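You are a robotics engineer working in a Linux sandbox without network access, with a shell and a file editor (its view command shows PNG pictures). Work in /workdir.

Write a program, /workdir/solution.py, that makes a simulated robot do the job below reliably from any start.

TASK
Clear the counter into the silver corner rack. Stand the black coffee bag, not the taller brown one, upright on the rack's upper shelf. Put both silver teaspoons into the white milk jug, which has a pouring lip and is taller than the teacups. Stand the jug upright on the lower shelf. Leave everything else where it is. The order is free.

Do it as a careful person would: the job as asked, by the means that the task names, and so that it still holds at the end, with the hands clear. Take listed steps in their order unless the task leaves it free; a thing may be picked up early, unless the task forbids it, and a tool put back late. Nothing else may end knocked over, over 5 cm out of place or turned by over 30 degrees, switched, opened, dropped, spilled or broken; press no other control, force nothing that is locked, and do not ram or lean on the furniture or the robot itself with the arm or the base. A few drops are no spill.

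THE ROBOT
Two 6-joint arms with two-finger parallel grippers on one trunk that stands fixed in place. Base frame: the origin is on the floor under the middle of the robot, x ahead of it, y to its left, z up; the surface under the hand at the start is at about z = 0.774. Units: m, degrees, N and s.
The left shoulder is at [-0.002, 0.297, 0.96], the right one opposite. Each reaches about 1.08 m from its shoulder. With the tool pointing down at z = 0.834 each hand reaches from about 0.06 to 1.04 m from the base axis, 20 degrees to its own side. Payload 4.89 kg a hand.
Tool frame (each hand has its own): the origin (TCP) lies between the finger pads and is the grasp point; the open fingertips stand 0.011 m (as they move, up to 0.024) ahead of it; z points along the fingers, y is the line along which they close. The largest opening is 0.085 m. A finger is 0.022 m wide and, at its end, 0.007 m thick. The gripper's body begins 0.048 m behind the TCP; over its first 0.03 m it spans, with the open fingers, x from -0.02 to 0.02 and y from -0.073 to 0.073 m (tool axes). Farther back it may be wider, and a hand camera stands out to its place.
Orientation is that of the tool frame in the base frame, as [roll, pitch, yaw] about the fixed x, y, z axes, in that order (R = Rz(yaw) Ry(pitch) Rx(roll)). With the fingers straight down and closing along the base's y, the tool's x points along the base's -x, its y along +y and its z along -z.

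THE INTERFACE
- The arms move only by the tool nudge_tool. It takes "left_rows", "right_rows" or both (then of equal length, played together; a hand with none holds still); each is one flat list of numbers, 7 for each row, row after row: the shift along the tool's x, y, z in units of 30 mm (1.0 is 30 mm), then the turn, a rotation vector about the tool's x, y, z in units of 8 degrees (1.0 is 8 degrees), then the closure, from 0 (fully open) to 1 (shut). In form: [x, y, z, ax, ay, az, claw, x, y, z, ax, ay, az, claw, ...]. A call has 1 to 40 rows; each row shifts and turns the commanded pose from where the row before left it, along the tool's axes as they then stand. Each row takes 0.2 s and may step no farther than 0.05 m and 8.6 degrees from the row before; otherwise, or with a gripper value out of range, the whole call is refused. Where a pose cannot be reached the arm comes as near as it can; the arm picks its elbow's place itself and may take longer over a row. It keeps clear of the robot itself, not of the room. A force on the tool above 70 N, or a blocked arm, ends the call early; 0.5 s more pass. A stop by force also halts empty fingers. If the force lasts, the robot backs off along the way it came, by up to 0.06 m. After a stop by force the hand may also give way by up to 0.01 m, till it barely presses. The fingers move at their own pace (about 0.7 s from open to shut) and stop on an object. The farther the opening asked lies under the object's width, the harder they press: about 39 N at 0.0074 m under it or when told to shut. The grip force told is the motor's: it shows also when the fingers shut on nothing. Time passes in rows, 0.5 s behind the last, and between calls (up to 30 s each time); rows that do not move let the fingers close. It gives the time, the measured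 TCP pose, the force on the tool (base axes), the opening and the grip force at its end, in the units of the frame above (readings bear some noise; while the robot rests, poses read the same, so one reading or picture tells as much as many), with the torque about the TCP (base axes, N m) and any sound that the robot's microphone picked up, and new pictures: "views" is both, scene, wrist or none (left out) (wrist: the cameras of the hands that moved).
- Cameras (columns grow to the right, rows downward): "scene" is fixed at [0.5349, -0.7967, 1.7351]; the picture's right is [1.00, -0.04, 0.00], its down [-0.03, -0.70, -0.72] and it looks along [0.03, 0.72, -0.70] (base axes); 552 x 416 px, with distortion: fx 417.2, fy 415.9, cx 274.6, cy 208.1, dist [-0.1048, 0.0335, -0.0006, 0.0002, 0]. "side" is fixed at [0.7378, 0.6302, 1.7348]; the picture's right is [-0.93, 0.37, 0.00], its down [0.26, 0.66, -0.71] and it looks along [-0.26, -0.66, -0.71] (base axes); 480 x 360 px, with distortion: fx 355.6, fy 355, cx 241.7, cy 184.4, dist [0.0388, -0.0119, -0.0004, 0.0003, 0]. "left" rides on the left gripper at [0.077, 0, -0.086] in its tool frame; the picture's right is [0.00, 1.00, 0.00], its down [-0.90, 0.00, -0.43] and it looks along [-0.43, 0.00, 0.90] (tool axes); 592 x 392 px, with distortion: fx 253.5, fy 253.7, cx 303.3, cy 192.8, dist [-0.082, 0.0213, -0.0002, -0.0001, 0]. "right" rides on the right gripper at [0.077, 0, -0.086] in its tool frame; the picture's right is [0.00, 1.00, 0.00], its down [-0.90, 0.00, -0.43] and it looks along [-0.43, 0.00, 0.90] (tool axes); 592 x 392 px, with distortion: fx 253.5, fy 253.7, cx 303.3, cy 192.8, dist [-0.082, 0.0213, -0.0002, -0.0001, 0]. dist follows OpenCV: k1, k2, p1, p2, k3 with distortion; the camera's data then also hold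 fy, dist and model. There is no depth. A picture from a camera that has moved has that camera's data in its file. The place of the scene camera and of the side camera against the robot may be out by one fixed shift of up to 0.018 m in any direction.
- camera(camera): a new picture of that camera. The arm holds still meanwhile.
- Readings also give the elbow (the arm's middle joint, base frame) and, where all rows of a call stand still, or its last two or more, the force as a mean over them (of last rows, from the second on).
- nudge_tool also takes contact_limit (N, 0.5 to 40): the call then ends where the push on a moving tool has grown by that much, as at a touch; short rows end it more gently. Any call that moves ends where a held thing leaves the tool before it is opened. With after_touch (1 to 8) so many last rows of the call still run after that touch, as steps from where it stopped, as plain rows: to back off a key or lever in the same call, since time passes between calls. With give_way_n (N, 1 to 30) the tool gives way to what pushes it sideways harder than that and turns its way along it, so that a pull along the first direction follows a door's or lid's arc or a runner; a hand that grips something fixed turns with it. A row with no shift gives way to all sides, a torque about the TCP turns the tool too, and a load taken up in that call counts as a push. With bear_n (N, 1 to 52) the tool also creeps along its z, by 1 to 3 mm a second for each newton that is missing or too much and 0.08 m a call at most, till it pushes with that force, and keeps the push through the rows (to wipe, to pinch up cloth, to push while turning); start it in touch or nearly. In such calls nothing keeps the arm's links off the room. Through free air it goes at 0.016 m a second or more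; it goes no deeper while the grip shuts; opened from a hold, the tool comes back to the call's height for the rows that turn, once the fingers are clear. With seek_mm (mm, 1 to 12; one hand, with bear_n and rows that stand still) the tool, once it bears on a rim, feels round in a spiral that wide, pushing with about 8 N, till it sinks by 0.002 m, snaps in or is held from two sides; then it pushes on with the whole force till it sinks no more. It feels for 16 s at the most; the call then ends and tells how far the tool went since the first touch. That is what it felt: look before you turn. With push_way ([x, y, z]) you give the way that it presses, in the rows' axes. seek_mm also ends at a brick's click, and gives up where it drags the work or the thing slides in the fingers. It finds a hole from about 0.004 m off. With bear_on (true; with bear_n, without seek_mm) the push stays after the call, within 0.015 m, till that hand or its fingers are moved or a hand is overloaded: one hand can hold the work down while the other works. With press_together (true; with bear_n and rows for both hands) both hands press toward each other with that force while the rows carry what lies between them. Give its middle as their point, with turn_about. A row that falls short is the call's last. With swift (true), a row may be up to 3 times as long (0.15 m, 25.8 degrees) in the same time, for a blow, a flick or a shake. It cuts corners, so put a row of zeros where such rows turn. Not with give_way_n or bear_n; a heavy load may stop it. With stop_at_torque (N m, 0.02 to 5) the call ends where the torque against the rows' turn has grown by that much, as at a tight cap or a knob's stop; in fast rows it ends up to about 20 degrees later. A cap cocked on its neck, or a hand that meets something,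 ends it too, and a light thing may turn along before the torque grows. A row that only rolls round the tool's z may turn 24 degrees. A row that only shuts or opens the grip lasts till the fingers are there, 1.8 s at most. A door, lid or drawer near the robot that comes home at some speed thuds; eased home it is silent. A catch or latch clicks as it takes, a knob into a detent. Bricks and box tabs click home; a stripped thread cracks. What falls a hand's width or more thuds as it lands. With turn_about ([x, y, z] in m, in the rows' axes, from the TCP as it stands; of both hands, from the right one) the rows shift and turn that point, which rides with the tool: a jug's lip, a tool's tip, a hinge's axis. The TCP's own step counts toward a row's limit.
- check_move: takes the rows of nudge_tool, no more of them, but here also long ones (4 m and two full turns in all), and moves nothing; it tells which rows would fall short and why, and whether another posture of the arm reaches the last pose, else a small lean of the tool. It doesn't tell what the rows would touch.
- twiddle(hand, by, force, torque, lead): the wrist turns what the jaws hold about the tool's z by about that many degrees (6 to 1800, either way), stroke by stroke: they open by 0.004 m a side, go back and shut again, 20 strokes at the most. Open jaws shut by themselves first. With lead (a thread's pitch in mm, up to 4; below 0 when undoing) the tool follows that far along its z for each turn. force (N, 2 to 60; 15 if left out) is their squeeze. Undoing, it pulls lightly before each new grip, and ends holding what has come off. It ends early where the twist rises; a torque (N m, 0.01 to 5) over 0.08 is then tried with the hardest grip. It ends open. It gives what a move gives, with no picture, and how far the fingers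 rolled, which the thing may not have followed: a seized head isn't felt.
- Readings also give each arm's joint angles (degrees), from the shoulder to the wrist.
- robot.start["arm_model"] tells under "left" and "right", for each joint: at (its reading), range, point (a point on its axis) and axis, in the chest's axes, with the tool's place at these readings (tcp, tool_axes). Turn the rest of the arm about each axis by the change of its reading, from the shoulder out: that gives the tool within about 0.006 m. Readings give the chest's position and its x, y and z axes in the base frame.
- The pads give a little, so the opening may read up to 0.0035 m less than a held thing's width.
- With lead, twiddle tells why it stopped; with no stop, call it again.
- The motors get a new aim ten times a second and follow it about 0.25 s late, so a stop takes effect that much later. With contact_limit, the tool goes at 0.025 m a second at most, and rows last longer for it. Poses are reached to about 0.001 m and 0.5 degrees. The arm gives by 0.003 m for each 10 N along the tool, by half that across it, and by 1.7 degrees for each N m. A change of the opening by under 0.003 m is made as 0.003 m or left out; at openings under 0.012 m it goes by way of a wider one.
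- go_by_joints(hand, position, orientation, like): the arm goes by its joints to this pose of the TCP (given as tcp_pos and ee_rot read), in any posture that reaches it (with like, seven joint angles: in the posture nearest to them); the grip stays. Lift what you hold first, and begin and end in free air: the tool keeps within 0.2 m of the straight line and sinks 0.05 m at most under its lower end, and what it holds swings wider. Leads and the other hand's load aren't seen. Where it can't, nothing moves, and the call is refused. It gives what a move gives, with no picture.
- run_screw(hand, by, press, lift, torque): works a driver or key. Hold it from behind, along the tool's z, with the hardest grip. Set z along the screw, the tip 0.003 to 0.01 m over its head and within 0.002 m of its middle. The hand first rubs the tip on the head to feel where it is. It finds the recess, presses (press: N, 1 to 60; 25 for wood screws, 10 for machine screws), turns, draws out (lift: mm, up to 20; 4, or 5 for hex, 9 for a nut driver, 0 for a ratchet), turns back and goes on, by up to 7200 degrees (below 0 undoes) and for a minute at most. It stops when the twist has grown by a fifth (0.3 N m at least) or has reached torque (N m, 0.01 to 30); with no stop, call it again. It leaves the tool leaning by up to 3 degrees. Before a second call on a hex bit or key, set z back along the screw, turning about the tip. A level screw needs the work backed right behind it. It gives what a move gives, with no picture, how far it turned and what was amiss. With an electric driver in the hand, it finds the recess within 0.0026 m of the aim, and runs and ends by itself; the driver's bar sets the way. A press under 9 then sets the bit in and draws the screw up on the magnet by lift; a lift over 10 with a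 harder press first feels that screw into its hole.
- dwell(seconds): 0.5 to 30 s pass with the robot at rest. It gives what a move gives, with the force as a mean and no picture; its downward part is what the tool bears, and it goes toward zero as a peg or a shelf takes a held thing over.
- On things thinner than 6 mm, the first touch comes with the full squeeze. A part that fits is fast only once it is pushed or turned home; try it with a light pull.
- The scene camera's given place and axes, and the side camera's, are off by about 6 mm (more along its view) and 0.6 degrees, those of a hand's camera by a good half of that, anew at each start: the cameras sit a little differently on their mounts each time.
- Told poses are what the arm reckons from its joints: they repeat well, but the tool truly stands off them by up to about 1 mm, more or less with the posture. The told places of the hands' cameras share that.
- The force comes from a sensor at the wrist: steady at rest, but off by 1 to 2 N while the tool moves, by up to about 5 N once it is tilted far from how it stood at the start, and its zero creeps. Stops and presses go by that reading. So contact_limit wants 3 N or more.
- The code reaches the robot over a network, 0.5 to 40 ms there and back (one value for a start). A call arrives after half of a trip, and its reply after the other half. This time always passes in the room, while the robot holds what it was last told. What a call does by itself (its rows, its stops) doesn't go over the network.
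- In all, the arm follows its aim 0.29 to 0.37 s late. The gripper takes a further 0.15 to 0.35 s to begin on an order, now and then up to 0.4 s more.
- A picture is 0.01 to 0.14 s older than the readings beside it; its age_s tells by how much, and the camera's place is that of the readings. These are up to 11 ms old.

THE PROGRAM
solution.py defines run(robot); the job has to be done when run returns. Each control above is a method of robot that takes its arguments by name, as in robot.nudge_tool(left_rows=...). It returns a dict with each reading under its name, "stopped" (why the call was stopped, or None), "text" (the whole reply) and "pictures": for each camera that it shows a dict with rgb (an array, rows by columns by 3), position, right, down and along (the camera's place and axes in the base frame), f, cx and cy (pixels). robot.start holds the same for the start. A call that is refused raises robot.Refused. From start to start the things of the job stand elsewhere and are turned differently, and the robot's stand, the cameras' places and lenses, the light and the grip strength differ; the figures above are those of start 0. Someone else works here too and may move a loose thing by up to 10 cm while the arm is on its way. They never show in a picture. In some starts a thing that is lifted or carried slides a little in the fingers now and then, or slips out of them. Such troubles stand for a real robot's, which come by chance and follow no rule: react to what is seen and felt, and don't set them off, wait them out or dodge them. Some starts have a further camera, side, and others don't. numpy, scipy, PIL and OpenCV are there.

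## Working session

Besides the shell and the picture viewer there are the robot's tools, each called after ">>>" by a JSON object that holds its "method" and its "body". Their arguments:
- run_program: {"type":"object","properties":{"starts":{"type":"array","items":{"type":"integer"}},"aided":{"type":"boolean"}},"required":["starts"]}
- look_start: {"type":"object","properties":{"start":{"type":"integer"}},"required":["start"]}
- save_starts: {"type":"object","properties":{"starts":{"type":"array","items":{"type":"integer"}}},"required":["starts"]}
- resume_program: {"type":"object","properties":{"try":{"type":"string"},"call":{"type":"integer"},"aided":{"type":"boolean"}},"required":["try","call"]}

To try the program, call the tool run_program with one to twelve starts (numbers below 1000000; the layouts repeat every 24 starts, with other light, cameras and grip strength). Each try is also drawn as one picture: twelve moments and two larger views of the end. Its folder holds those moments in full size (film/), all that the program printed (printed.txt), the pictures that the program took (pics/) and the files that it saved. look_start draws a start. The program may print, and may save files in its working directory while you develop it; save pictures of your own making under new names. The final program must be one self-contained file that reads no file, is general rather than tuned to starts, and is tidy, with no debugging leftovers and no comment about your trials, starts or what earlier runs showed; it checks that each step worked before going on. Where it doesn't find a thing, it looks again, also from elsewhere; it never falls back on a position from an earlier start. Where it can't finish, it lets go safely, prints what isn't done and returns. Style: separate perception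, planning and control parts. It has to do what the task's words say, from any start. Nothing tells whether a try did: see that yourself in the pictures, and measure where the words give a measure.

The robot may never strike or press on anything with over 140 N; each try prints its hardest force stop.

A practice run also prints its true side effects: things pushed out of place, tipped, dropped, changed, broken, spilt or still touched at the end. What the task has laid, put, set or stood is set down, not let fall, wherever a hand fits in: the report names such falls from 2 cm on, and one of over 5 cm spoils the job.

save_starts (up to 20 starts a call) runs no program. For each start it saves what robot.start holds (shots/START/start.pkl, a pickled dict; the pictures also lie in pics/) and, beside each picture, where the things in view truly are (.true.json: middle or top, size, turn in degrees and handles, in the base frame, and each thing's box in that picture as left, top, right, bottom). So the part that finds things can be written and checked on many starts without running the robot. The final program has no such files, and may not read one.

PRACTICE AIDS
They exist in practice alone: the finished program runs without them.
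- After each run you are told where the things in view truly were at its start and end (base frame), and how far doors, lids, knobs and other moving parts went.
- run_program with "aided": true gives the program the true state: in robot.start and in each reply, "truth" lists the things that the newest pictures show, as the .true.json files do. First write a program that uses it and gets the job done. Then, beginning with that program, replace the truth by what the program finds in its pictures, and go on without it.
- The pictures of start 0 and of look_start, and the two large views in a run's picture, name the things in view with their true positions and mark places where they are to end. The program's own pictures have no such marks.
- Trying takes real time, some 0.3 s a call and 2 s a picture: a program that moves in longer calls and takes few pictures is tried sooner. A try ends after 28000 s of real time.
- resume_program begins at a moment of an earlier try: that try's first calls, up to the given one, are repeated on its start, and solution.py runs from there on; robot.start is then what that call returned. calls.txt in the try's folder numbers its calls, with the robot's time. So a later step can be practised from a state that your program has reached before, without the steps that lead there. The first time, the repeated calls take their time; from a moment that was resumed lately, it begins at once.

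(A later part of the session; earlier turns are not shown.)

```bash
cd /workdir && wc -l dev/parts/*.py dev/tracing.py && cat dev/parts/80_job.py
```

```text
   131 dev/parts/10_geometry.py
   160 dev/parts/20_shapes.py
   118 dev/parts/25_robot.py
   198 dev/parts/30_pictures.py
   108 dev/parts/32_cameras.py
   247 dev/parts/34_things.py
   132 dev/parts/36_room.py
   209 dev/parts/50_space.py
   242 dev/parts/55_transfers.py
   108 dev/parts/70_control.py
   528 dev/parts/80_job.py
    77 dev/tracing.py
  2258 total

# =============================================================================
# The job: moving about and looking
# =============================================================================

# Places (x, y, z) and attitudes (yaw, lean) from which the right hand looks over the counter; the left mirrors them.
SURVEY = [(0.33, -0.20, 1.12, 0, 0), (0.56, -0.18, 1.18, 20, 4), (0.46, -0.08, 1.22, 25, 40), (0.68, -0.40, 1.24, 0, 28)]
SURVEY_SHIFTS = [shift(), shift(0.03, -0.12, -0.02), shift(0.05, 0.08, 0.05)]


class Workplace:
    """The two arms, their cameras, and what they have found out about the room."""

    def __init__(self, robot):
        self.arms = {hand: Arm(robot, hand) for hand in HANDS}
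        self.eyes = Eyes(robot, self.arms)
        self.found = Inventory()
        self.scene = Scene()
        self.survey_shifts = itertools.cycle(SURVEY_SHIFTS)

    def other(self, arm):
        return next(other for other in self.arms.values() if other is not arm)

    def space(self, arm, other_postures=None):
        """The arm's free space, with the other arm where it is or in all of the given postures."""
        other = self.other(arm)
        postures = np.reshape(other.joints if other_postures is None else other_postures, (-1, 6))
        centres, radii = other.kinematics.balls(postures[~np.isnan(postures).any(1)], MAX_OPENING)
        some = (radii > 0.015) | (np.arange(len(radii)) % 7 == 0)
        return Space(self.scene, arm.kinematics, (centres[:, some].reshape(-1, 3), np.tile(radii[some], len(centres))))

    def travel(self, arm, posture):
        """Bring an empty hand to a posture; tells whether there was a way."""
        if np.abs(arm.joints - posture).max() < 1.0:
            return True
        legs = plan_travel(self.space(arm), arm.joints, posture, max(arm.opening, arm.asked_opening))
        if legs:
            arm.follow(legs, BRISK)
        return bool(legs)

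    def park(self, *arms):
        for arm in [arm for arm in arms if not self.travel(arm, arm.home)]:
            if not self.travel(arm, arm.home):
                raise Trouble(f"the {arm.hand} arm finds no way back")

    def post(self, arms, sight, other_postures=None):
        """Bring one of the arms to where its camera has that sight; gives the arm, or None."""
        options = [(cost, arm, posture) for arm in arms
                   for cost, posture in plan_viewpoints(self.space(arm, other_postures), arm.joints, MAX_OPENING, sight)]
        for _, arm, posture in sorted(options, key=lambda option: option[0]):
            if self.travel(arm, posture):
                if arm.asked_opening < MAX_OPENING:
                    arm.set_opening(MAX_OPENING)
                return arm
        return None

    def look_round(self, arms, sight, count):
        """Views of a sight from several directions."""
        views = []
        for _ in range(count):
            arm = self.post(arms, replace(sight, shunned=[view.eye for view in views]))
            if arm:
                views.append(self.eyes.look(arm))
        return views

    def survey(self, arms):
        """Shots of the whole counter from high above it, from other places each time."""
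        offset, shots = next(self.survey_shifts), []
        self.park(*arms)
        for arm in arms:
            arm.set_opening(MAX_OPENING)
            shots.append(self.eyes.shoot(arm))
            for x, y, z, yaw, lean in SURVEY:
                pose = arm.own(offset @ shift(x, y, z) @ turn("z", yaw) @ turn("y", -lean) @ TOOL_DOWN)
                if self.travel(arm, arm.kinematics.inverse(pose)):
                    shots.append(self.eyes.shoot(arm))
            self.park(arm)
        return shots

    def explore(self):
        """Find the things of the job and all that stands round them."""
        arms = list(self.arms.values())
        shots = [self.eyes.shoot(arm) for arm in arms]
        for _ in SURVEY_SHIFTS:
            shots += self.survey(arms)
            self.eyes.calibrate(shots)
            views = [self.eyes.view(shot) for shot in shots]
            self.found = take_inventory(views)
            if self.found.complete:
                break
        if not self.found.rack:
            raise Trouble("the rack was not found")
        rack, views = self.found.rack.pose, past(views, self.found.things, 7)
        self.scene = Scene(rack[2, 3], find_wall(views, rack), self.found.things, *map_clutter(views, self.found))


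# =============================================================================
# The job: one thing from the counter to its goal
# =============================================================================

class Handling:
    """Takes a thing to its goal, by way of a new grip where needed, and sets right what goes wrong.

    Subclasses tell how their thing is found (find, track), gripped (grips), and where it goes (goal, arrived).
    """
    TRIES = 12
    STOPOVER_COST = 4.0
    LEVEL = True          # it has to stay upright
    WATCHED = False       # the hand that takes it is too close to see it, so the other one looks on
    HOVER = 0.0           # how far over the grip the hand stops on its way in
    LOOK: tuple           # the distance and slant from which it shows well
    LEAST_MATCH: float
    WIDTHS: tuple         # the openings that show that it is held
    PLAY: tuple           # how far it is likely to shift and turn in the fingers, in tool axes

    def __init__(self, place, thing):
        self.place, self.thing = place, thing
        self.arm = self.watcher = self.grip = self.stopovers = None
        self.hold = None      # the tool's pose in the thing's frame while it is held
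        self.way_out = []     # the poses through which the hand came in
        self.lost = False
        self.tare = 0.0

    def run(self):
        trouble = None
        for _ in range(self.TRIES):
            try:
                if trouble:
                    self.recover()
                trouble = None
                if self.lost:
                    self.relocate()
                if self.hold is None:
                    if self.arrived():
                        return
                    self.choose_grip()
                    self.take()
                self.put()
            except Trouble as error:
                print(f"{self.thing.shape.name}: {error}")
                trouble = error
        self.abandon()
        raise Trouble(f"{trouble}")

    # --- what is known of the thing

    @property
    def carried_shape(self):
        return self.thing.shape

    @property
    def free_arms(self):
        return [arm for arm in self.place.arms.values() if arm is not self.arm or self.hold is None]

    def sight(self, *poses):
        return Sight(np.vstack([apply(pose, np.outer((0.6, 1.4), self.thing.shape.middle)) for pose in poses]),
                     *self.LOOK, subjects=(self.thing,))

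    def views(self):
        arms = [self.watcher] if self.WATCHED else [self.arm, self.watcher]
        views = [self.place.eyes.look(arm) for arm in arms if arm]
        return unhidden(views, self.place.scene.without(self.thing).things, self.thing.middle)

    def confirm(self, tolerance=0.012):
        """Look whether the thing stands where it is thought to; gives its pose as seen."""
        fit = self.track(self.views())
        if fit.seen < 0.3:
            return self.thing.pose
        if fit.match < self.LEAST_MATCH or gap(fit.pose, self.thing.pose)[0] > tolerance:
            raise Trouble("it is not where it was expected")
        return fit.pose

    def relocate(self):
        """Look for the thing round its last place, and then all over the counter."""
        place, others = self.place, self.place.scene.without(self.thing).things
        x, y, _ = self.thing.middle
        middle = np.array([x, y, self.surface_under(x, y)])
        marks = middle + self.thing.shape.middle + ring(0.06, 0.0, 4)
        somewhere = Thing(Shape("search area", loft([ring(0.14, 0.0), ring(0.14, 2 * self.thing.shape.middle[2])])), shift(*middle))
        place.scene.things.append(somewhere)
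        try:
            views = place.look_round(self.free_arms, Sight(marks, self.LOOK[0] + 0.1, 35, (self.thing, somewhere)), 3)
        finally:
            place.scene.things.remove(somewhere)
        fits = self.find(unhidden(views, others, marks.mean(0)), search_area(middle, (0.2, 0.2)))
        if not fits:
            views = [place.eyes.view(shot) for shot in place.survey(self.free_arms)]
            fits = self.find(past(views, others), whole_counter(place.scene.counter))
        if not fits:
            return self.missing()
        self.thing.pose, self.lost = fits[0].pose, False

    def surface_under(self, x, y):
        return self.place.scene.counter

    def missing(self):
        raise Trouble("it is nowhere to be seen")

    def holding(self):
        return self.WIDTHS[0] < self.arm.opening < self.WIDTHS[1]

    def check_hold(self):
        self.thing.pose = self.arm.pose @ inv(self.hold)
        if not self.holding():
            raise Trouble("it is not between the fingers")

    def measure_hold(self, views):
        """Take in how the thing has slid or turned in the fingers."""
        fit = fit_held(views, self.carried_shape, self.arm.pose, self.grip.poses[0], np.array(self.PLAY))
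        if fit.seen > 0.4 and fit.match > 0.25:
            self.hold = inv(fit.pose) @ self.arm.pose

    # --- planning

    def space(self, arm):
        """The arm's free space without the thing, with the other arm out of the way."""
        return self.place.space(arm, self.place.other(arm).home).replacing(self.thing)

    def choose_grip(self):
        spaces = {hand: self.space(arm) for hand, arm in self.place.arms.items()}
        grips, source, goal = self.grips(), on_counter(self.thing.pose), self.goal()
        transfer = plan_transfer(spaces, grips, source, goal)
        if transfer.cost > self.STOPOVER_COST + 6:
            spots = leading_on(spaces, grips, stopovers(self.place.scene.without(self.thing), self.thing.middle), goal)
            detour = plan_transfer(spaces, grips, source, spots)
            if detour.cost + self.STOPOVER_COST < transfer.cost:
                transfer = replace(detour, stopovers=spots)
        if transfer.hand is None:
            raise Trouble("neither hand can get at it")
        self.arm, self.grip, self.stopovers = self.place.arms[transfer.hand], transfer.grip, transfer.stopovers

    def choose_place(self, start):
        places = self.goal() if self.stopovers is None else self.stopovers
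        costs = leaving(self.space(self.arm), self.grip, places)[:, 0]
        space = self.place.space(self.arm, self.place.other(self.arm).home).replacing(self.thing)
        load = apply(inv(self.hold), self.carried_shape.skin[::len(self.carried_shape.skin) // 200 + 1])
        delivery = plan_delivery(space, start, self.grip, places, costs, load, self.LEVEL)
        if delivery is None:
            self.divert()
            raise Trouble("there is no way to its place")
        return delivery

    def divert(self):
        """Have the held thing put down on the counter instead."""
        self.stopovers = stopovers(self.place.scene.without(self.thing), self.thing.middle)

    # --- acting

    def post_watcher(self, sight, path):
        """Bring the other hand to where it sees the sight, clear of this hand's path of poses."""
        other, postures = self.place.other(self.arm), self.arm.kinematics.inverse(np.array(path))
        sight = replace(sight, screen=self.place.space(other, postures[-1]).other)
        self.watcher = self.place.post([other], sight, postures)
        if not self.watcher:
            self.place.park(other)

    def take(self):
        arm, grip, thing = self.arm, self.grip, self.thing
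        self.watcher = None
        self.place.park(self.place.other(arm))
        if self.WATCHED:
            self.post_watcher(self.sight(thing.pose), [arm.pose, *thing.pose @ grip.entries[0]])
            self.confirm()
        arm.set_opening(grip.opening)
        if not self.place.travel(arm, arm.kinematics.inverse(thing.pose @ grip.entries[0, 0])):
            raise Trouble("there is no way to it")
        thing.pose = self.confirm()
        for entry in grip.entries[0, 1:]:
            self.way_out.append(arm.pose)
            arm.move(shift(z=self.HOVER) @ thing.pose @ entry)
            self.confirm()
        self.tare = arm.weigh()
        self.shut()
        self.hold = grip.poses[0]
        if not self.holding():
            raise Trouble("the fingers missed it")
        self.way_out = [shift(z=height) @ thing.pose @ self.hold for height in (LIFT, 0.003)]

    def shut(self):
        self.arm.set_opening(0.0)

    def back_out(self):
        poses, self.way_out = self.way_out[::-1], []
        if poses:
            self.arm.move(*poses)

    def put(self):
        arm = self.arm
        spot, legs = self.choose_place(self.way_out[0] if self.way_out else arm.pose)
        pose, way = spot.poses[0], spot.ways[0]
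        path = [arm.pose, *np.concatenate(legs)[::6], *pose @ self.grip.exits[0], *(shift(*step) @ pose @ self.hold for step in way)]
        self.post_watcher(self.sight(pose, shift(*way[-1]) @ pose), path)
        self.back_out()
        self.check_hold()
        arm.follow(legs, STEADY)
        self.check_hold()
        self.look_ahead()
        self.way_out = [arm.pose]
        self.set_down(pose, way)
        self.thing.pose = pose
        self.let_go()
        self.inspect()

    def look_ahead(self):
        self.measure_hold(self.views())

    def set_down(self, pose, way):
        goal = pose @ self.hold
        for step in [*way[:0:-1], 0.012 * UP]:
            self.arm.move(shift(*step) @ goal, guard=5.0)
            self.way_out.append(self.arm.pose)
        if not self.arm.feel(shift(z=-0.012) @ goal):
            raise Trouble("nothing bears it there")
        self.check_hold()

    def let_go(self):
        """Open the fingers and draw them straight back as far as there is room."""
        arm = self.arm
        self.hold, self.way_out = None, []
        arm.set_opening(self.grip.opening)
        poses = np.array(straight_in(arm.pose))
        room = self.space(arm).room(arm.kinematics.inverse(poses), arm.opening)
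        arm.move(poses[np.argmax(room >= min(room[-1], 0.0))])

    def inspect(self):
        self.thing.pose = self.confirm(tolerance=0.03)

    def recover(self):
        if self.hold is not None:
            self.thing.pose = self.arm.pose @ inv(self.hold)
            if not self.holding():
                self.let_go()
        self.lost = self.hold is None
        self.back_out()

    def abandon(self):
        """Put down whatever is still held."""
        with contextlib.suppress(Trouble):
            self.recover()
            if self.hold is not None:
                self.divert()
                self.put()
        if self.hold is not None:
            self.arm.feel(shift(z=self.place.scene.counter - self.arm.pose[2, 3]) @ self.arm.pose, speed=CAREFUL)
            self.let_go()


class ShelfHandling(Handling):
    """For a thing that is to stand on one of the rack's shelves."""
    SHELF: str

    def goal(self):
        return fitting_places(self.place.scene.without(self.thing), self.carried_shape, on_shelf(self.place.found.rack.pose, self.SHELF))

    def surface_under(self, x, y):
        rack = self.place.found.rack.pose
        from_corner = apply(inv(rack), (x, y, 0.0))[:2] - RACK_CORNER
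        return rack[2, 3] + SHELF_HEIGHTS[self.SHELF] * (from_corner.max() < 0 and norm(from_corner) < RACK_RADIUS)

    def arrived(self):
        return self.surface_under(*self.thing.middle[:2]) > self.place.scene.counter + 0.005


class BagHandling(ShelfHandling):
    SHELF, WATCHED, STOPOVER_COST = "upper", True, 12.0
    LOOK, LEAST_MATCH, WIDTHS, PLAY = (0.42, 60), 0.22, (0.0004, 0.02), (0.008, 0.002, 0.008, 3.0, 6.0, 3.0)
    carried_shape = HANGING_BAG

    def find(self, views, area):
        return [track_bag(views, fit.pose) for fit in find_bags(views, area)]

    def track(self, views):
        return track_bag(views, self.thing.pose)

    def grips(self):
        return bag_grips()

    def sight(self, *poses):
        """The bag is best seen from its broad sides."""
        sight = super().sight(*poses)
        return replace(sight, shunned=sight.marks.mean(0) + np.outer((1, -1), poses[0][:3, 0]) + 0.5 * UP)

    def set_down(self, pose, way):
        """The soft bag gives no clear touch, so it is lowered step by step until its weight is off the hand."""
        arm = self.arm
        foot = apply(arm.pose @ inv(self.hold), HANGING_BAG.corners[:4])
        weight = arm.weigh() - self.tare
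        x, y, _ = apply(pose, HANGING_BAG.corners[:4]).mean(0) - foot.mean(0)
        arm.move(shift(x, y) @ arm.pose, shift(x, y, pose[2, 3] + 0.015 - foot[:, 2].min()) @ arm.pose)
        for _ in range(14):
            if arm.weigh() - self.tare < 0.3 * weight:
                break
            arm.move(shift(z=-0.003) @ arm.pose)
        else:
            raise Trouble("nothing bears it there")
        leaning = pose @ BAG_LEAN @ self.hold
        leaning[2, 3] = arm.pose[2, 3] - 0.003 - (foot[:, 2].mean() - foot[:, 2].min()) / 2
        arm.move(leaning)


class JugHandling(ShelfHandling):
    SHELF = "lower"
    LOOK, LEAST_MATCH, WIDTHS, PLAY = (0.32, 55), 0.2, (0.05, 0.08), (0.003, 0.001, 0.003, 1.0, 4.0, 1.0)

    def find(self, views, area):
        return find_jugs(views, area)

    def track(self, views):
        return track_jug(views, self.thing.pose)

    def grips(self):
        return jug_grips()

    def measure_hold(self, views):
        fit = fit_held(views, JUG, self.arm.pose, self.grip.poses[0], np.array(self.PLAY))
        if fit.seen > 0.4 and fit.match > 0.25:
            self.hold = inv(fit.pose) @ self.arm.pose


class SpoonHandling(Handling):
    TRIES, LEVEL, HOVER = 16, False, 0.005
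    LOOK, LEAST_MATCH, WIDTHS, PLAY = (0.3, 55), 0.4, (0.0045, 0.011), (0.004, 0.001, 0.002, 2.0, 5.0, 1.5)

    def __init__(self, place, thing, inside):
        super().__init__(place, thing)
        self.jug = place.found.jug
        self.inside = inside    # for each spoon in the jug, its pose in the jug's frame

    def find(self, views, area):
        return find_spoons(views, area)

    def track(self, views):
        return track_spoon(views, self.thing.pose)

    def grips(self):
        return spoon_grips()

    def goal(self):
        handles = [apply(self.jug.pose @ pose, SPOON_END) for pose in self.inside.values()]
        return in_jug(self.jug.pose, *handles)

    def arrived(self):
        return self.thing in self.inside

    def space(self, arm):
        """The fingers go down to just over the jug's rim."""
        spoons = [Thing(SPOON, self.jug.pose @ pose) for pose in self.inside.values()]
        return super().space(arm).replacing(self.jug, Thing(RIMLESS_JUG, self.jug.pose), *spoons)

    def sight(self, *poses):
        if self.stopovers is not None:
            return super().sight(*poses)
        return Sight(apply(self.jug.pose, np.outer((0.02, 0.09, 0.15), UP)), *self.LOOK, subjects=(self.thing, self.jug))

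    def shut(self):
        """The fingertips feel for the counter, so that they get under the stem's edges."""
        self.arm.feel(shift(z=-2 * self.HOVER) @ self.arm.pose)
        self.arm.move(shift(z=0.0005) @ self.arm.pose)
        super().shut()

    def confirm_jug(self):
        """Look whether the jug is still in its place, and find it if not."""
        finder = JugHandling(self.place, self.jug)
        finder.watcher = self.watcher
        try:
            finder.confirm(tolerance=0.006)
        except Trouble:
            self.back_out()
            finder.arm, finder.hold = self.arm, self.hold
            finder.relocate()
            raise Trouble("the jug has moved") from None

    def look_ahead(self):
        if self.stopovers is None:
            self.confirm_jug()
        super().look_ahead()

    def set_down(self, pose, way):
        if self.stopovers is not None:
            return super().set_down(pose, way)
        goal = pose @ self.hold
        self.arm.move(shift(*way[-1]) @ goal)
        self.arm.feel(*(shift(*step) @ goal for step in way[-2::-1]), speed=CAREFUL)
        if self.holding() and self.arm.pose[2, 3] - goal[2, 3] > 0.045:
            raise Trouble("it does not go in")
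        self.confirm_jug()

    def inspect(self):
        if self.stopovers is not None:
            return super().inspect()
        views = [self.place.eyes.look(arm) for arm in (self.arm, self.watcher) if arm]
        self.settle(find_handle(views, self.jug.pose).pose)

    def settle(self, pose):
        """From now on the spoon is a part of the jug."""
        self.inside[self.thing] = inv(self.jug.pose) @ pose
        self.place.scene.things.remove(self.thing)
        self.jug.shape, self.lost = FULL_JUG, False

    def missing(self):
        if norm((self.thing.middle - self.jug.middle)[:2]) > 0.05:
            super().missing()
        self.settle(self.thing.pose)


def run(robot):
    place = Workplace(robot)
    try:
        place.explore()
    except Trouble as trouble:
        print(f"Nothing is done: {trouble}.")
        return
    found, inside = place.found, {}
    spoons = [*found.spoons, None, None]
    steps = [("the black coffee bag on the upper shelf", found.bag and BagHandling(place, found.bag)),
             ("the first teaspoon in the jug", found.jug and spoons[0] and SpoonHandling(place, spoons[0], inside)),
             ("the second teaspoon in the jug", found.jug and spoons[1] and SpoonHandling(place, spoons[1], inside)),
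             ("the jug on the lower shelf", found.jug and JugHandling(place, found.jug))]
    for aim, handling in steps:
        try:
            if not handling:
                raise Trouble("not found")
            handling.run()
            print(f"Done: {aim}.")
        except Trouble as trouble:
            print(f"Not done: {aim} ({trouble}).")
    with contextlib.suppress(Trouble):
        place.park(*place.arms.values())
```

```bash
cd /workdir && cat dev/parts/70_control.py dev/parts/55_transfers.py
```

```text
# =============================================================================
# Control
# =============================================================================

ROW_SHIFT, ROW_TURN, ROWS_PER_CALL = 0.03, 8.0, 40
# The longest shift and turn of one row.
BRISK, STEADY, SLOW, CAREFUL, CREEP = (0.042, 7.5), (0.022, 5.0), (0.005, 2.0), (0.002, 1.0), (0.001, 1.0)
LIGHT_TOUCH, FIRM_TOUCH = 3.0, 10.0


class Trouble(Exception):
    """A step did not work out."""


def pace(leg, speed):
    """One pose for each row along a leg, easing in and out."""
    steps = np.array([gap(a, b) for a, b in zip(leg, leg[1:])])
    progress = np.r_[0.0, np.cumsum((steps / speed).max(1) + 1e-9)]
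    ramp = 3.0 if speed[0] > SLOW[0] else 1.0
    for count in itertools.count(1):
        shares = np.minimum(np.minimum(np.arange(count) + 1, count - np.arange(count)) / ramp, 1.0)
        if shares.sum() >= progress[-1]:
            break
    places = np.interp(np.cumsum(shares) / shares.sum() * progress[-1], progress, np.arange(len(leg)))
    firsts = np.minimum(places.astype(int), len(leg) - 2)
    return [leg[i] @ twist(untwist(inv(leg[i]) @ leg[i + 1]) * (place - i)) for i, place in zip(firsts, places)]


class Arm:
    """Moves one arm and reads its sensors."""

    def __init__(self, robot, hand):
        self.robot, self.hand = robot, hand
        self.reading = robot.start
        self.kinematics = Kinematics(hand, robot.start["arm_model"][hand], shift(*robot.start["chest position"]))
        self.asked_opening = self.opening
        self.home = self.kinematics.inverse(self.own(shift(0.37, -0.57, 1.3) @ TOOL_DOWN))

    def own(self, pose):
        """This arm's counterpart of a pose of the right one."""
        return self.kinematics.mirror @ pose @ self.kinematics.mirror

    @property
    def pose(self):
        axes = Rotation.from_euler("xyz", self.reading[f"{self.hand}_ee_rot"], degrees=True).as_matrix()
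        return make_pose(axes, self.reading[f"{self.hand}_tcp_pos"])

    @property
    def joints(self):
        return np.delete(self.reading[f"{self.hand}_joint angles"], 2)

    @property
    def opening(self):
        return min(self.reading[f"{self.hand}_opening"], MAX_OPENING)

    @property
    def balls(self):
        return self.kinematics.balls(self.joints, self.opening)

    def _play(self, steps, **options):
        """Send tool-frame steps as rows; gives why the robot stopped, or None."""
        closure = 1.0 - self.asked_opening / MAX_OPENING
        rows = [[*(step[:3] / ROW_SHIFT), *(step[3:] / ROW_TURN), closure] for step in steps]
        for first in range(0, len(rows), ROWS_PER_CALL):
            numbers = [float(value) for row in rows[first:first + ROWS_PER_CALL] for value in row]
            try:
                self.reading = self.robot.nudge_tool(**{f"{self.hand}_rows": numbers}, **options)
            except self.robot.Refused as refusal:
                raise Trouble(f"the {self.hand} arm refused a move: {refusal}") from refusal
            if self.reading["stopped"]:
                return self.reading["stopped"]
        return None

    def _follow(self, legs, speed, touch):
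        distance, angle = gap(self.pose, legs[0][0])
        if distance > 0.003 or angle > 1.0:
            legs = [glide(self.pose, legs[0][0]), *legs]
        poses = [self.pose] + [pose for leg in legs for pose in pace(leg, speed)]
        steps = [untwist(inv(a) @ b) for a, b in zip(poses, poses[1:])]
        return self._play(steps, contact_limit=touch) if touch else self._play(steps + [np.zeros(6)])

    def follow(self, legs, speed, guard=None):
        """Follow legs of tool poses to their end. A touch of the guard's force, or any other stop, is trouble."""
        goal = legs[-1][-1]
        stop = self._follow(legs, speed, guard)
        if not stop and 0.002 < gap(self.pose, goal)[0] < 0.04:
            stop = self._follow([glide(self.pose, goal)], SLOW, guard or FIRM_TOUCH)
        if stop or gap(self.pose, goal)[0] > 0.006:
            raise Trouble(stop or f"the {self.hand} arm fell short")

    def move(self, *poses, guard=FIRM_TOUCH):
        """Go slowly and straight from pose to pose."""
        self.follow([glide_through([self.pose, *poses])], SLOW, guard)

    def feel(self, *poses, speed=CREEP):
        """Go from pose to pose up to a light touch; tells whether there was one."""
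        return bool(self._follow([glide_through([self.pose, *poses])], speed, LIGHT_TOUCH))

    def set_opening(self, opening):
        self.asked_opening = float(np.clip(opening, 0.0, MAX_OPENING))
        self._play([np.zeros(6)] * 3)

    def weigh(self):
        """The downward force on the resting tool."""
        self.reading = self.robot.dwell(seconds=0.5)
        return -self.reading[f"{self.hand}_ft_force"][2]



# =============================================================================
# Planning: grips, places and transfers
# =============================================================================

LEAST_ROOM = 0.004
BACK_OFF = 0.09     # how far behind a grip the hand stops to look
LIFT = 0.07
BAG_LEAN = shift(y=0.037)


@dataclass
class Grips:
    """Ways to hold a thing, as tool poses in its frame."""
    poses: np.ndarray     # while it is carried
    entries: np.ndarray   # the way in, up to where the fingers shut
    exits: np.ndarray     # the way out, from where they open
    costs: np.ndarray
    width: float          # the opening once the fingers have shut
    opening: float        # the opening on the way in and out

    def __getitem__(self, keep):
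        return Grips(self.poses[keep], self.entries[keep], self.exits[keep], self.costs[keep], self.width, self.opening)


@dataclass
class Places:
    """Poses in which a thing is taken or left, each with the shifts by which it is carried clear."""
    poses: np.ndarray
    costs: np.ndarray
    ways: np.ndarray

    def __getitem__(self, keep):
        return Places(self.poses[keep], self.costs[keep], self.ways[keep])


def columns(rows):
    return [np.array(column) for column in zip(*rows)]


def straight_in(pose):
    return [pose @ shift(z=-back) for back in np.linspace(BACK_OFF, 0.0, 4)]


def plain_grip(pose, cost):
    return pose, straight_in(pose), straight_in(pose)[::-1], cost


def fits_hand(shape, pose, opening):
    balls = hand_balls(opening)[PADS.stop:]
    return (shape.distance(apply(pose, balls[:, :3])) - balls[:, 3]).min() > 0.002


def bag_pinches():
    """(pose, cost) of pinches on the middle of the straightened bag's top, slanting along its edge."""
    for slant, roll in itertools.product(range(-60, 61, 5), (0, 180)):
        attitude = turn("y", slant) @ TOOL_DOWN @ turn("z", roll)
        depth = 0.046 * math.cos(math.radians(slant)) - 0.008 * math.sin(math.radians(abs(slant)))
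        yield shift(-0.006 * attitude[0, 2], -0.005, BAG_TOP[2] - depth) @ attitude, (slant / 35) ** 2


def bag_grips():
    """The top is pinched where it leans, straightened before the lift, and leant again before it is let go."""
    rows = []
    for (pinch, cost), first, then in itertools.product(bag_pinches(), (-14, 0, 14), (-14, 0, 14)):
        entry, pose = (make_pose((turn("x", lean) @ pinch)[:3, :3], pinch[:3, 3]) for lean in (first, then))
        rows.append((pose, straight_in(BAG_LEAN @ entry), straight_in(BAG_LEAN @ pose)[::-1],
                     cost + ((first + 5) / 20) ** 2 + ((then + 5) / 15) ** 2))
    return Grips(*columns(rows), width=0.001, opening=0.064)


def bag_hooks():
    """For a bag with little room at its front: one fingertip dips behind its top and draws that back first."""
    rows = []
    fingertip_at = shift(0.0, -MAX_OPENING / 2, 0.0)
    for (pose, cost), lean in itertools.product(bag_pinches(), (25, 45)):
        lowest = pose[:3, :3] @ (-FINGER_HALF_WIDTH * np.sign(np.round(pose[2, 0], 3)), 0.0, fingertip(MAX_OPENING))
        hand = fingertip_at @ make_pose(pose[:3, :3], -lowest)
        stages = [(-0.03, 0.07, lean), (0.012, 0.012, lean), (0.012, -0.016, lean), (-0.014, -0.018, lean / 2)]
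        entry = [shift(*BAG_TOP) @ shift(0.0, y, z) @ turn("x", angle) @ hand for y, z, angle in stages]
        rows.append((pose, entry + [shift(y=-0.015) @ pose], straight_in(BAG_LEAN @ pose)[::-1], cost + 4))
    return Grips(*columns(rows), width=0.001, opening=MAX_OPENING)


def jug_grips():
    """Grips on the body from the side, with the handle pointing away from the hand."""
    rows = []
    for yaw, pitch, roll, height in itertools.product(range(-45, 46, 15), (22, 30, 38, 50, 62), (0, 180), (0.05, 0.064, 0.078)):
        pose = shift(z=height) @ turn("z", yaw) @ turn("y", 90 + pitch) @ turn("z", roll)
        if fits_hand(FULL_JUG, pose, MAX_OPENING):
            rows.append(plain_grip(pose, (yaw / 50) ** 2 + 30 * abs(height - 0.064)))
    return Grips(*columns(rows), width=0.07, opening=MAX_OPENING)


def spoon_grips():
    """Pinches on the stem where it arches off the counter. Those nearer its end reach into the jug."""
    near_end = itertools.product([-0.026], (5, 12, 20, 28, 35), [0], [0])
    near_middle = itertools.product([-0.005], (-30, -15, 0, 15, 30), (-14, 0, 14), (0, 180))
    rows = []
    for along, lean, skew, roll in itertools.chain(near_end, near_middle):
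        attitude = turn("x", skew) @ turn("y", -lean) @ turn("x", 180.0) @ turn("z", roll)
        tips = apply(attitude, box((-FINGER_HALF_WIDTH, FINGER_HALF_WIDTH), (-0.016, 0.016), [fingertip(0.008)]))
        lowest = attitude[:3, :3] @ (-FINGER_HALF_WIDTH * np.sign(np.round(attitude[2, 0], 3)), 0.0, fingertip(0.008))
        pose = shift(along - lowest[0], -lowest[1], 0.001 - tips[:, 2].min()) @ attitude
        rows.append(plain_grip(pose, (lean / 40) ** 2 + abs(skew) / 5 + roll / 180))
    return Grips(*columns(rows), width=0.0075, opening=0.018)


def on_counter(poses, costs=0.0):
    poses = np.reshape(poses, (-1, 4, 4))
    return Places(poses, np.zeros(len(poses)) + costs, np.tile([0 * UP, LIFT * UP], (len(poses), 1, 1)))


def on_shelf(rack, level):
    """Upright poses on a shelf; things come down onto the upper one and in over the rim to the lower."""
    over = (RIM_HEIGHT + 0.022) * UP
    outward = [rack[:3, :3] @ turn("z", yaw)[:3, 0] for yaw in (205, 225, 245)]
    ways = [[0 * UP, over + 0.02 * UP]] if level == "upper" else [[0 * UP, over, over + 0.19 * way] for way in outward]
    rows = []
    for x, y, yaw, way in itertools.product((-0.036, -0.018, 0.0), (-0.036, -0.018, 0.0), range(0, 360, 15), ways):
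        rows.append((rack @ shift(x, y, SHELF_HEIGHTS[level]) @ turn("z", yaw), 15 * math.hypot(x, y), way))
    return Places(*columns(rows))


def in_jug(jug, handle=None):
    """Poses of a spoon that stands on its bowl in the jug, leaning away from the hand.

    If another's handle already leans on the rim, the bowl steps away from it once it is through the neck.
    """
    aside = np.zeros(3) if handle is None else 0.011 * unit((jug[:3, 3] - handle) * (1, 1, 0))
    way = [0 * UP, 0.015 * UP, 0.045 * UP - aside, (0.115 if handle is None else 0.15) * UP - aside]
    rows = []
    for yaw, lean in itertools.product(range(0, 360, 10), (4, 10, 16)):
        pose = shift(*aside) @ jug @ shift(z=0.05) @ turn("z", yaw) @ turn("y", 90 - lean) @ shift(-0.026, 0.0, -0.007)
        rows.append((pose, (lean / 12) ** 2, way))
    return Places(*columns(rows))


def stopovers(scene, near):
    """Poses on bare counter, near and far, where a thing can be put down to be gripped anew."""
    spots = scene.spots[scene.distance(scene.spots + 0.02 * UP) >= FAR]
    chosen = []
    for spot in spots[np.argsort(norm(spots - near, axis=1))]:
        if all(norm(spot - other) > 0.09 for other in chosen):
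            chosen.append(spot)
    options = list(itertools.product(chosen[:12], range(0, 360, 30)))
    return on_counter([shift(*spot) @ turn("z", yaw) for spot, yaw in options], [4 * norm(spot - near) for spot, _ in options])


def crowding(room):
    """The cost of a clearance."""
    return np.where(room > LEAST_ROOM, (0.02 / np.maximum(room, LEAST_ROOM)) ** 2, np.inf)


def way_samples(ways):
    """Shifts along each way, sample by sample."""
    legs = zip(np.moveaxis(ways, 1, 0), np.moveaxis(ways, 1, 0)[1:])
    return np.concatenate([np.linspace(a, b, math.ceil(norm(b - a, axis=1).max() / 0.035) + 1)[1:] for a, b in legs])


def fitting_places(scene, shape, places):
    """The places to which the thing itself can be brought, with the cost of how tight that is."""
    points = apply(places.poses, shape.skin)
    room = scene.distance(points[:, shape.skin[:, 2] > 0.03]).min(1)
    for offset in way_samples(places.ways):
        keep = room > LEAST_ROOM
        room[keep] = np.minimum(room[keep], scene.distance(points[keep] + offset[keep, None]).min(1))
    return replace(places, costs=places.costs + crowding(room))[room > LEAST_ROOM]


def access(space, grips, places, paths):
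    """For each place and grip, the cost of the open hand's path there and of carrying the thing clear."""
    room = np.full((len(places.poses), len(grips.poses)), FAR)
    strain = np.zeros_like(room)
    stops = [(tools, 0 * places.ways[:, 0], grips.opening) for tools in np.moveaxis(paths, 1, 0)]
    stops += [(grips.poses, offset, grips.width) for offset in way_samples(places.ways)] if room.size else []
    for tools, offset, opening in stops:
        i, j = np.nonzero(room > LEAST_ROOM)
        poses = places.poses[i] @ tools[j]
        poses[:, :3, 3] += offset[i]
        joints = space.arm.inverse(poses)
        room[i, j] = np.minimum(room[i, j], space.room(joints, opening))
        strain[i, j] = np.fmax(strain[i, j], space.arm.strain(joints))
    return places.costs[:, None] + crowding(room) + 2 * strain


def taking(space, grips, places):
    return access(space, grips, places, grips.entries) + grips.costs


def leaving(space, grips, places):
    return access(space, grips, places, grips.exits)


@dataclass
class Transfer:
    cost: float
    hand: str = None
    grip: Grips = None        # a single one
    stopovers: Places = None  # where the thing goes first, if not straight to its goal


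def plan_transfer(spaces, grips, source, goal):
    """The best hand and grip to bring a thing from its source to one of the goal's places."""
    best = Transfer(np.inf)
    for hand, space in spaces.items():
        costs = taking(space, grips, source)[0]
        order = np.argsort(costs)[:min(80, np.isfinite(costs).sum())]
        costs = costs[order] + leaving(space, grips[order], goal).min(0, initial=np.inf)
        if costs.min(initial=np.inf) < best.cost:
            best = Transfer(costs.min(), hand, grips[order[[costs.argmin()]]])
    return best


def leading_on(spaces, grips, places, goal):
    """The places from which a thing can be brought on to the goal, with the cost of that."""
    costs = np.full(len(places.poses), np.inf)
    for space in spaces.values():
        onward = leaving(space, grips, goal).min(0, initial=np.inf)
        order = np.argsort(onward + grips.costs)[:12]
        costs = np.minimum(costs, (taking(space, grips[order], places) + onward[order]).min(1))
    return replace(places, costs=costs)[np.isfinite(costs)]


def plan_delivery(space, start, grip, places, costs, load, level):
    """The best place to which a load can be carried from the start, and the legs of that carry; else None."""
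    costs = costs.copy()
    for _ in range(4):
        if not np.isfinite(costs).any():
            break
        place = places[[costs.argmin()]]
        end = shift(*place.ways[0, -1]) @ place.poses[0] @ grip.poses[0]
        if level:
            legs = plan_level_carry(space, start, end, grip.width, load)
        else:
            legs = plan_travel(space, *space.arm.inverse(np.array([start, end])), grip.width, load)
        if legs:
            return place, legs
        costs[[gap(pose, place.poses[0])[1] < 40 for pose in places.poses]] = np.inf
    return None
```

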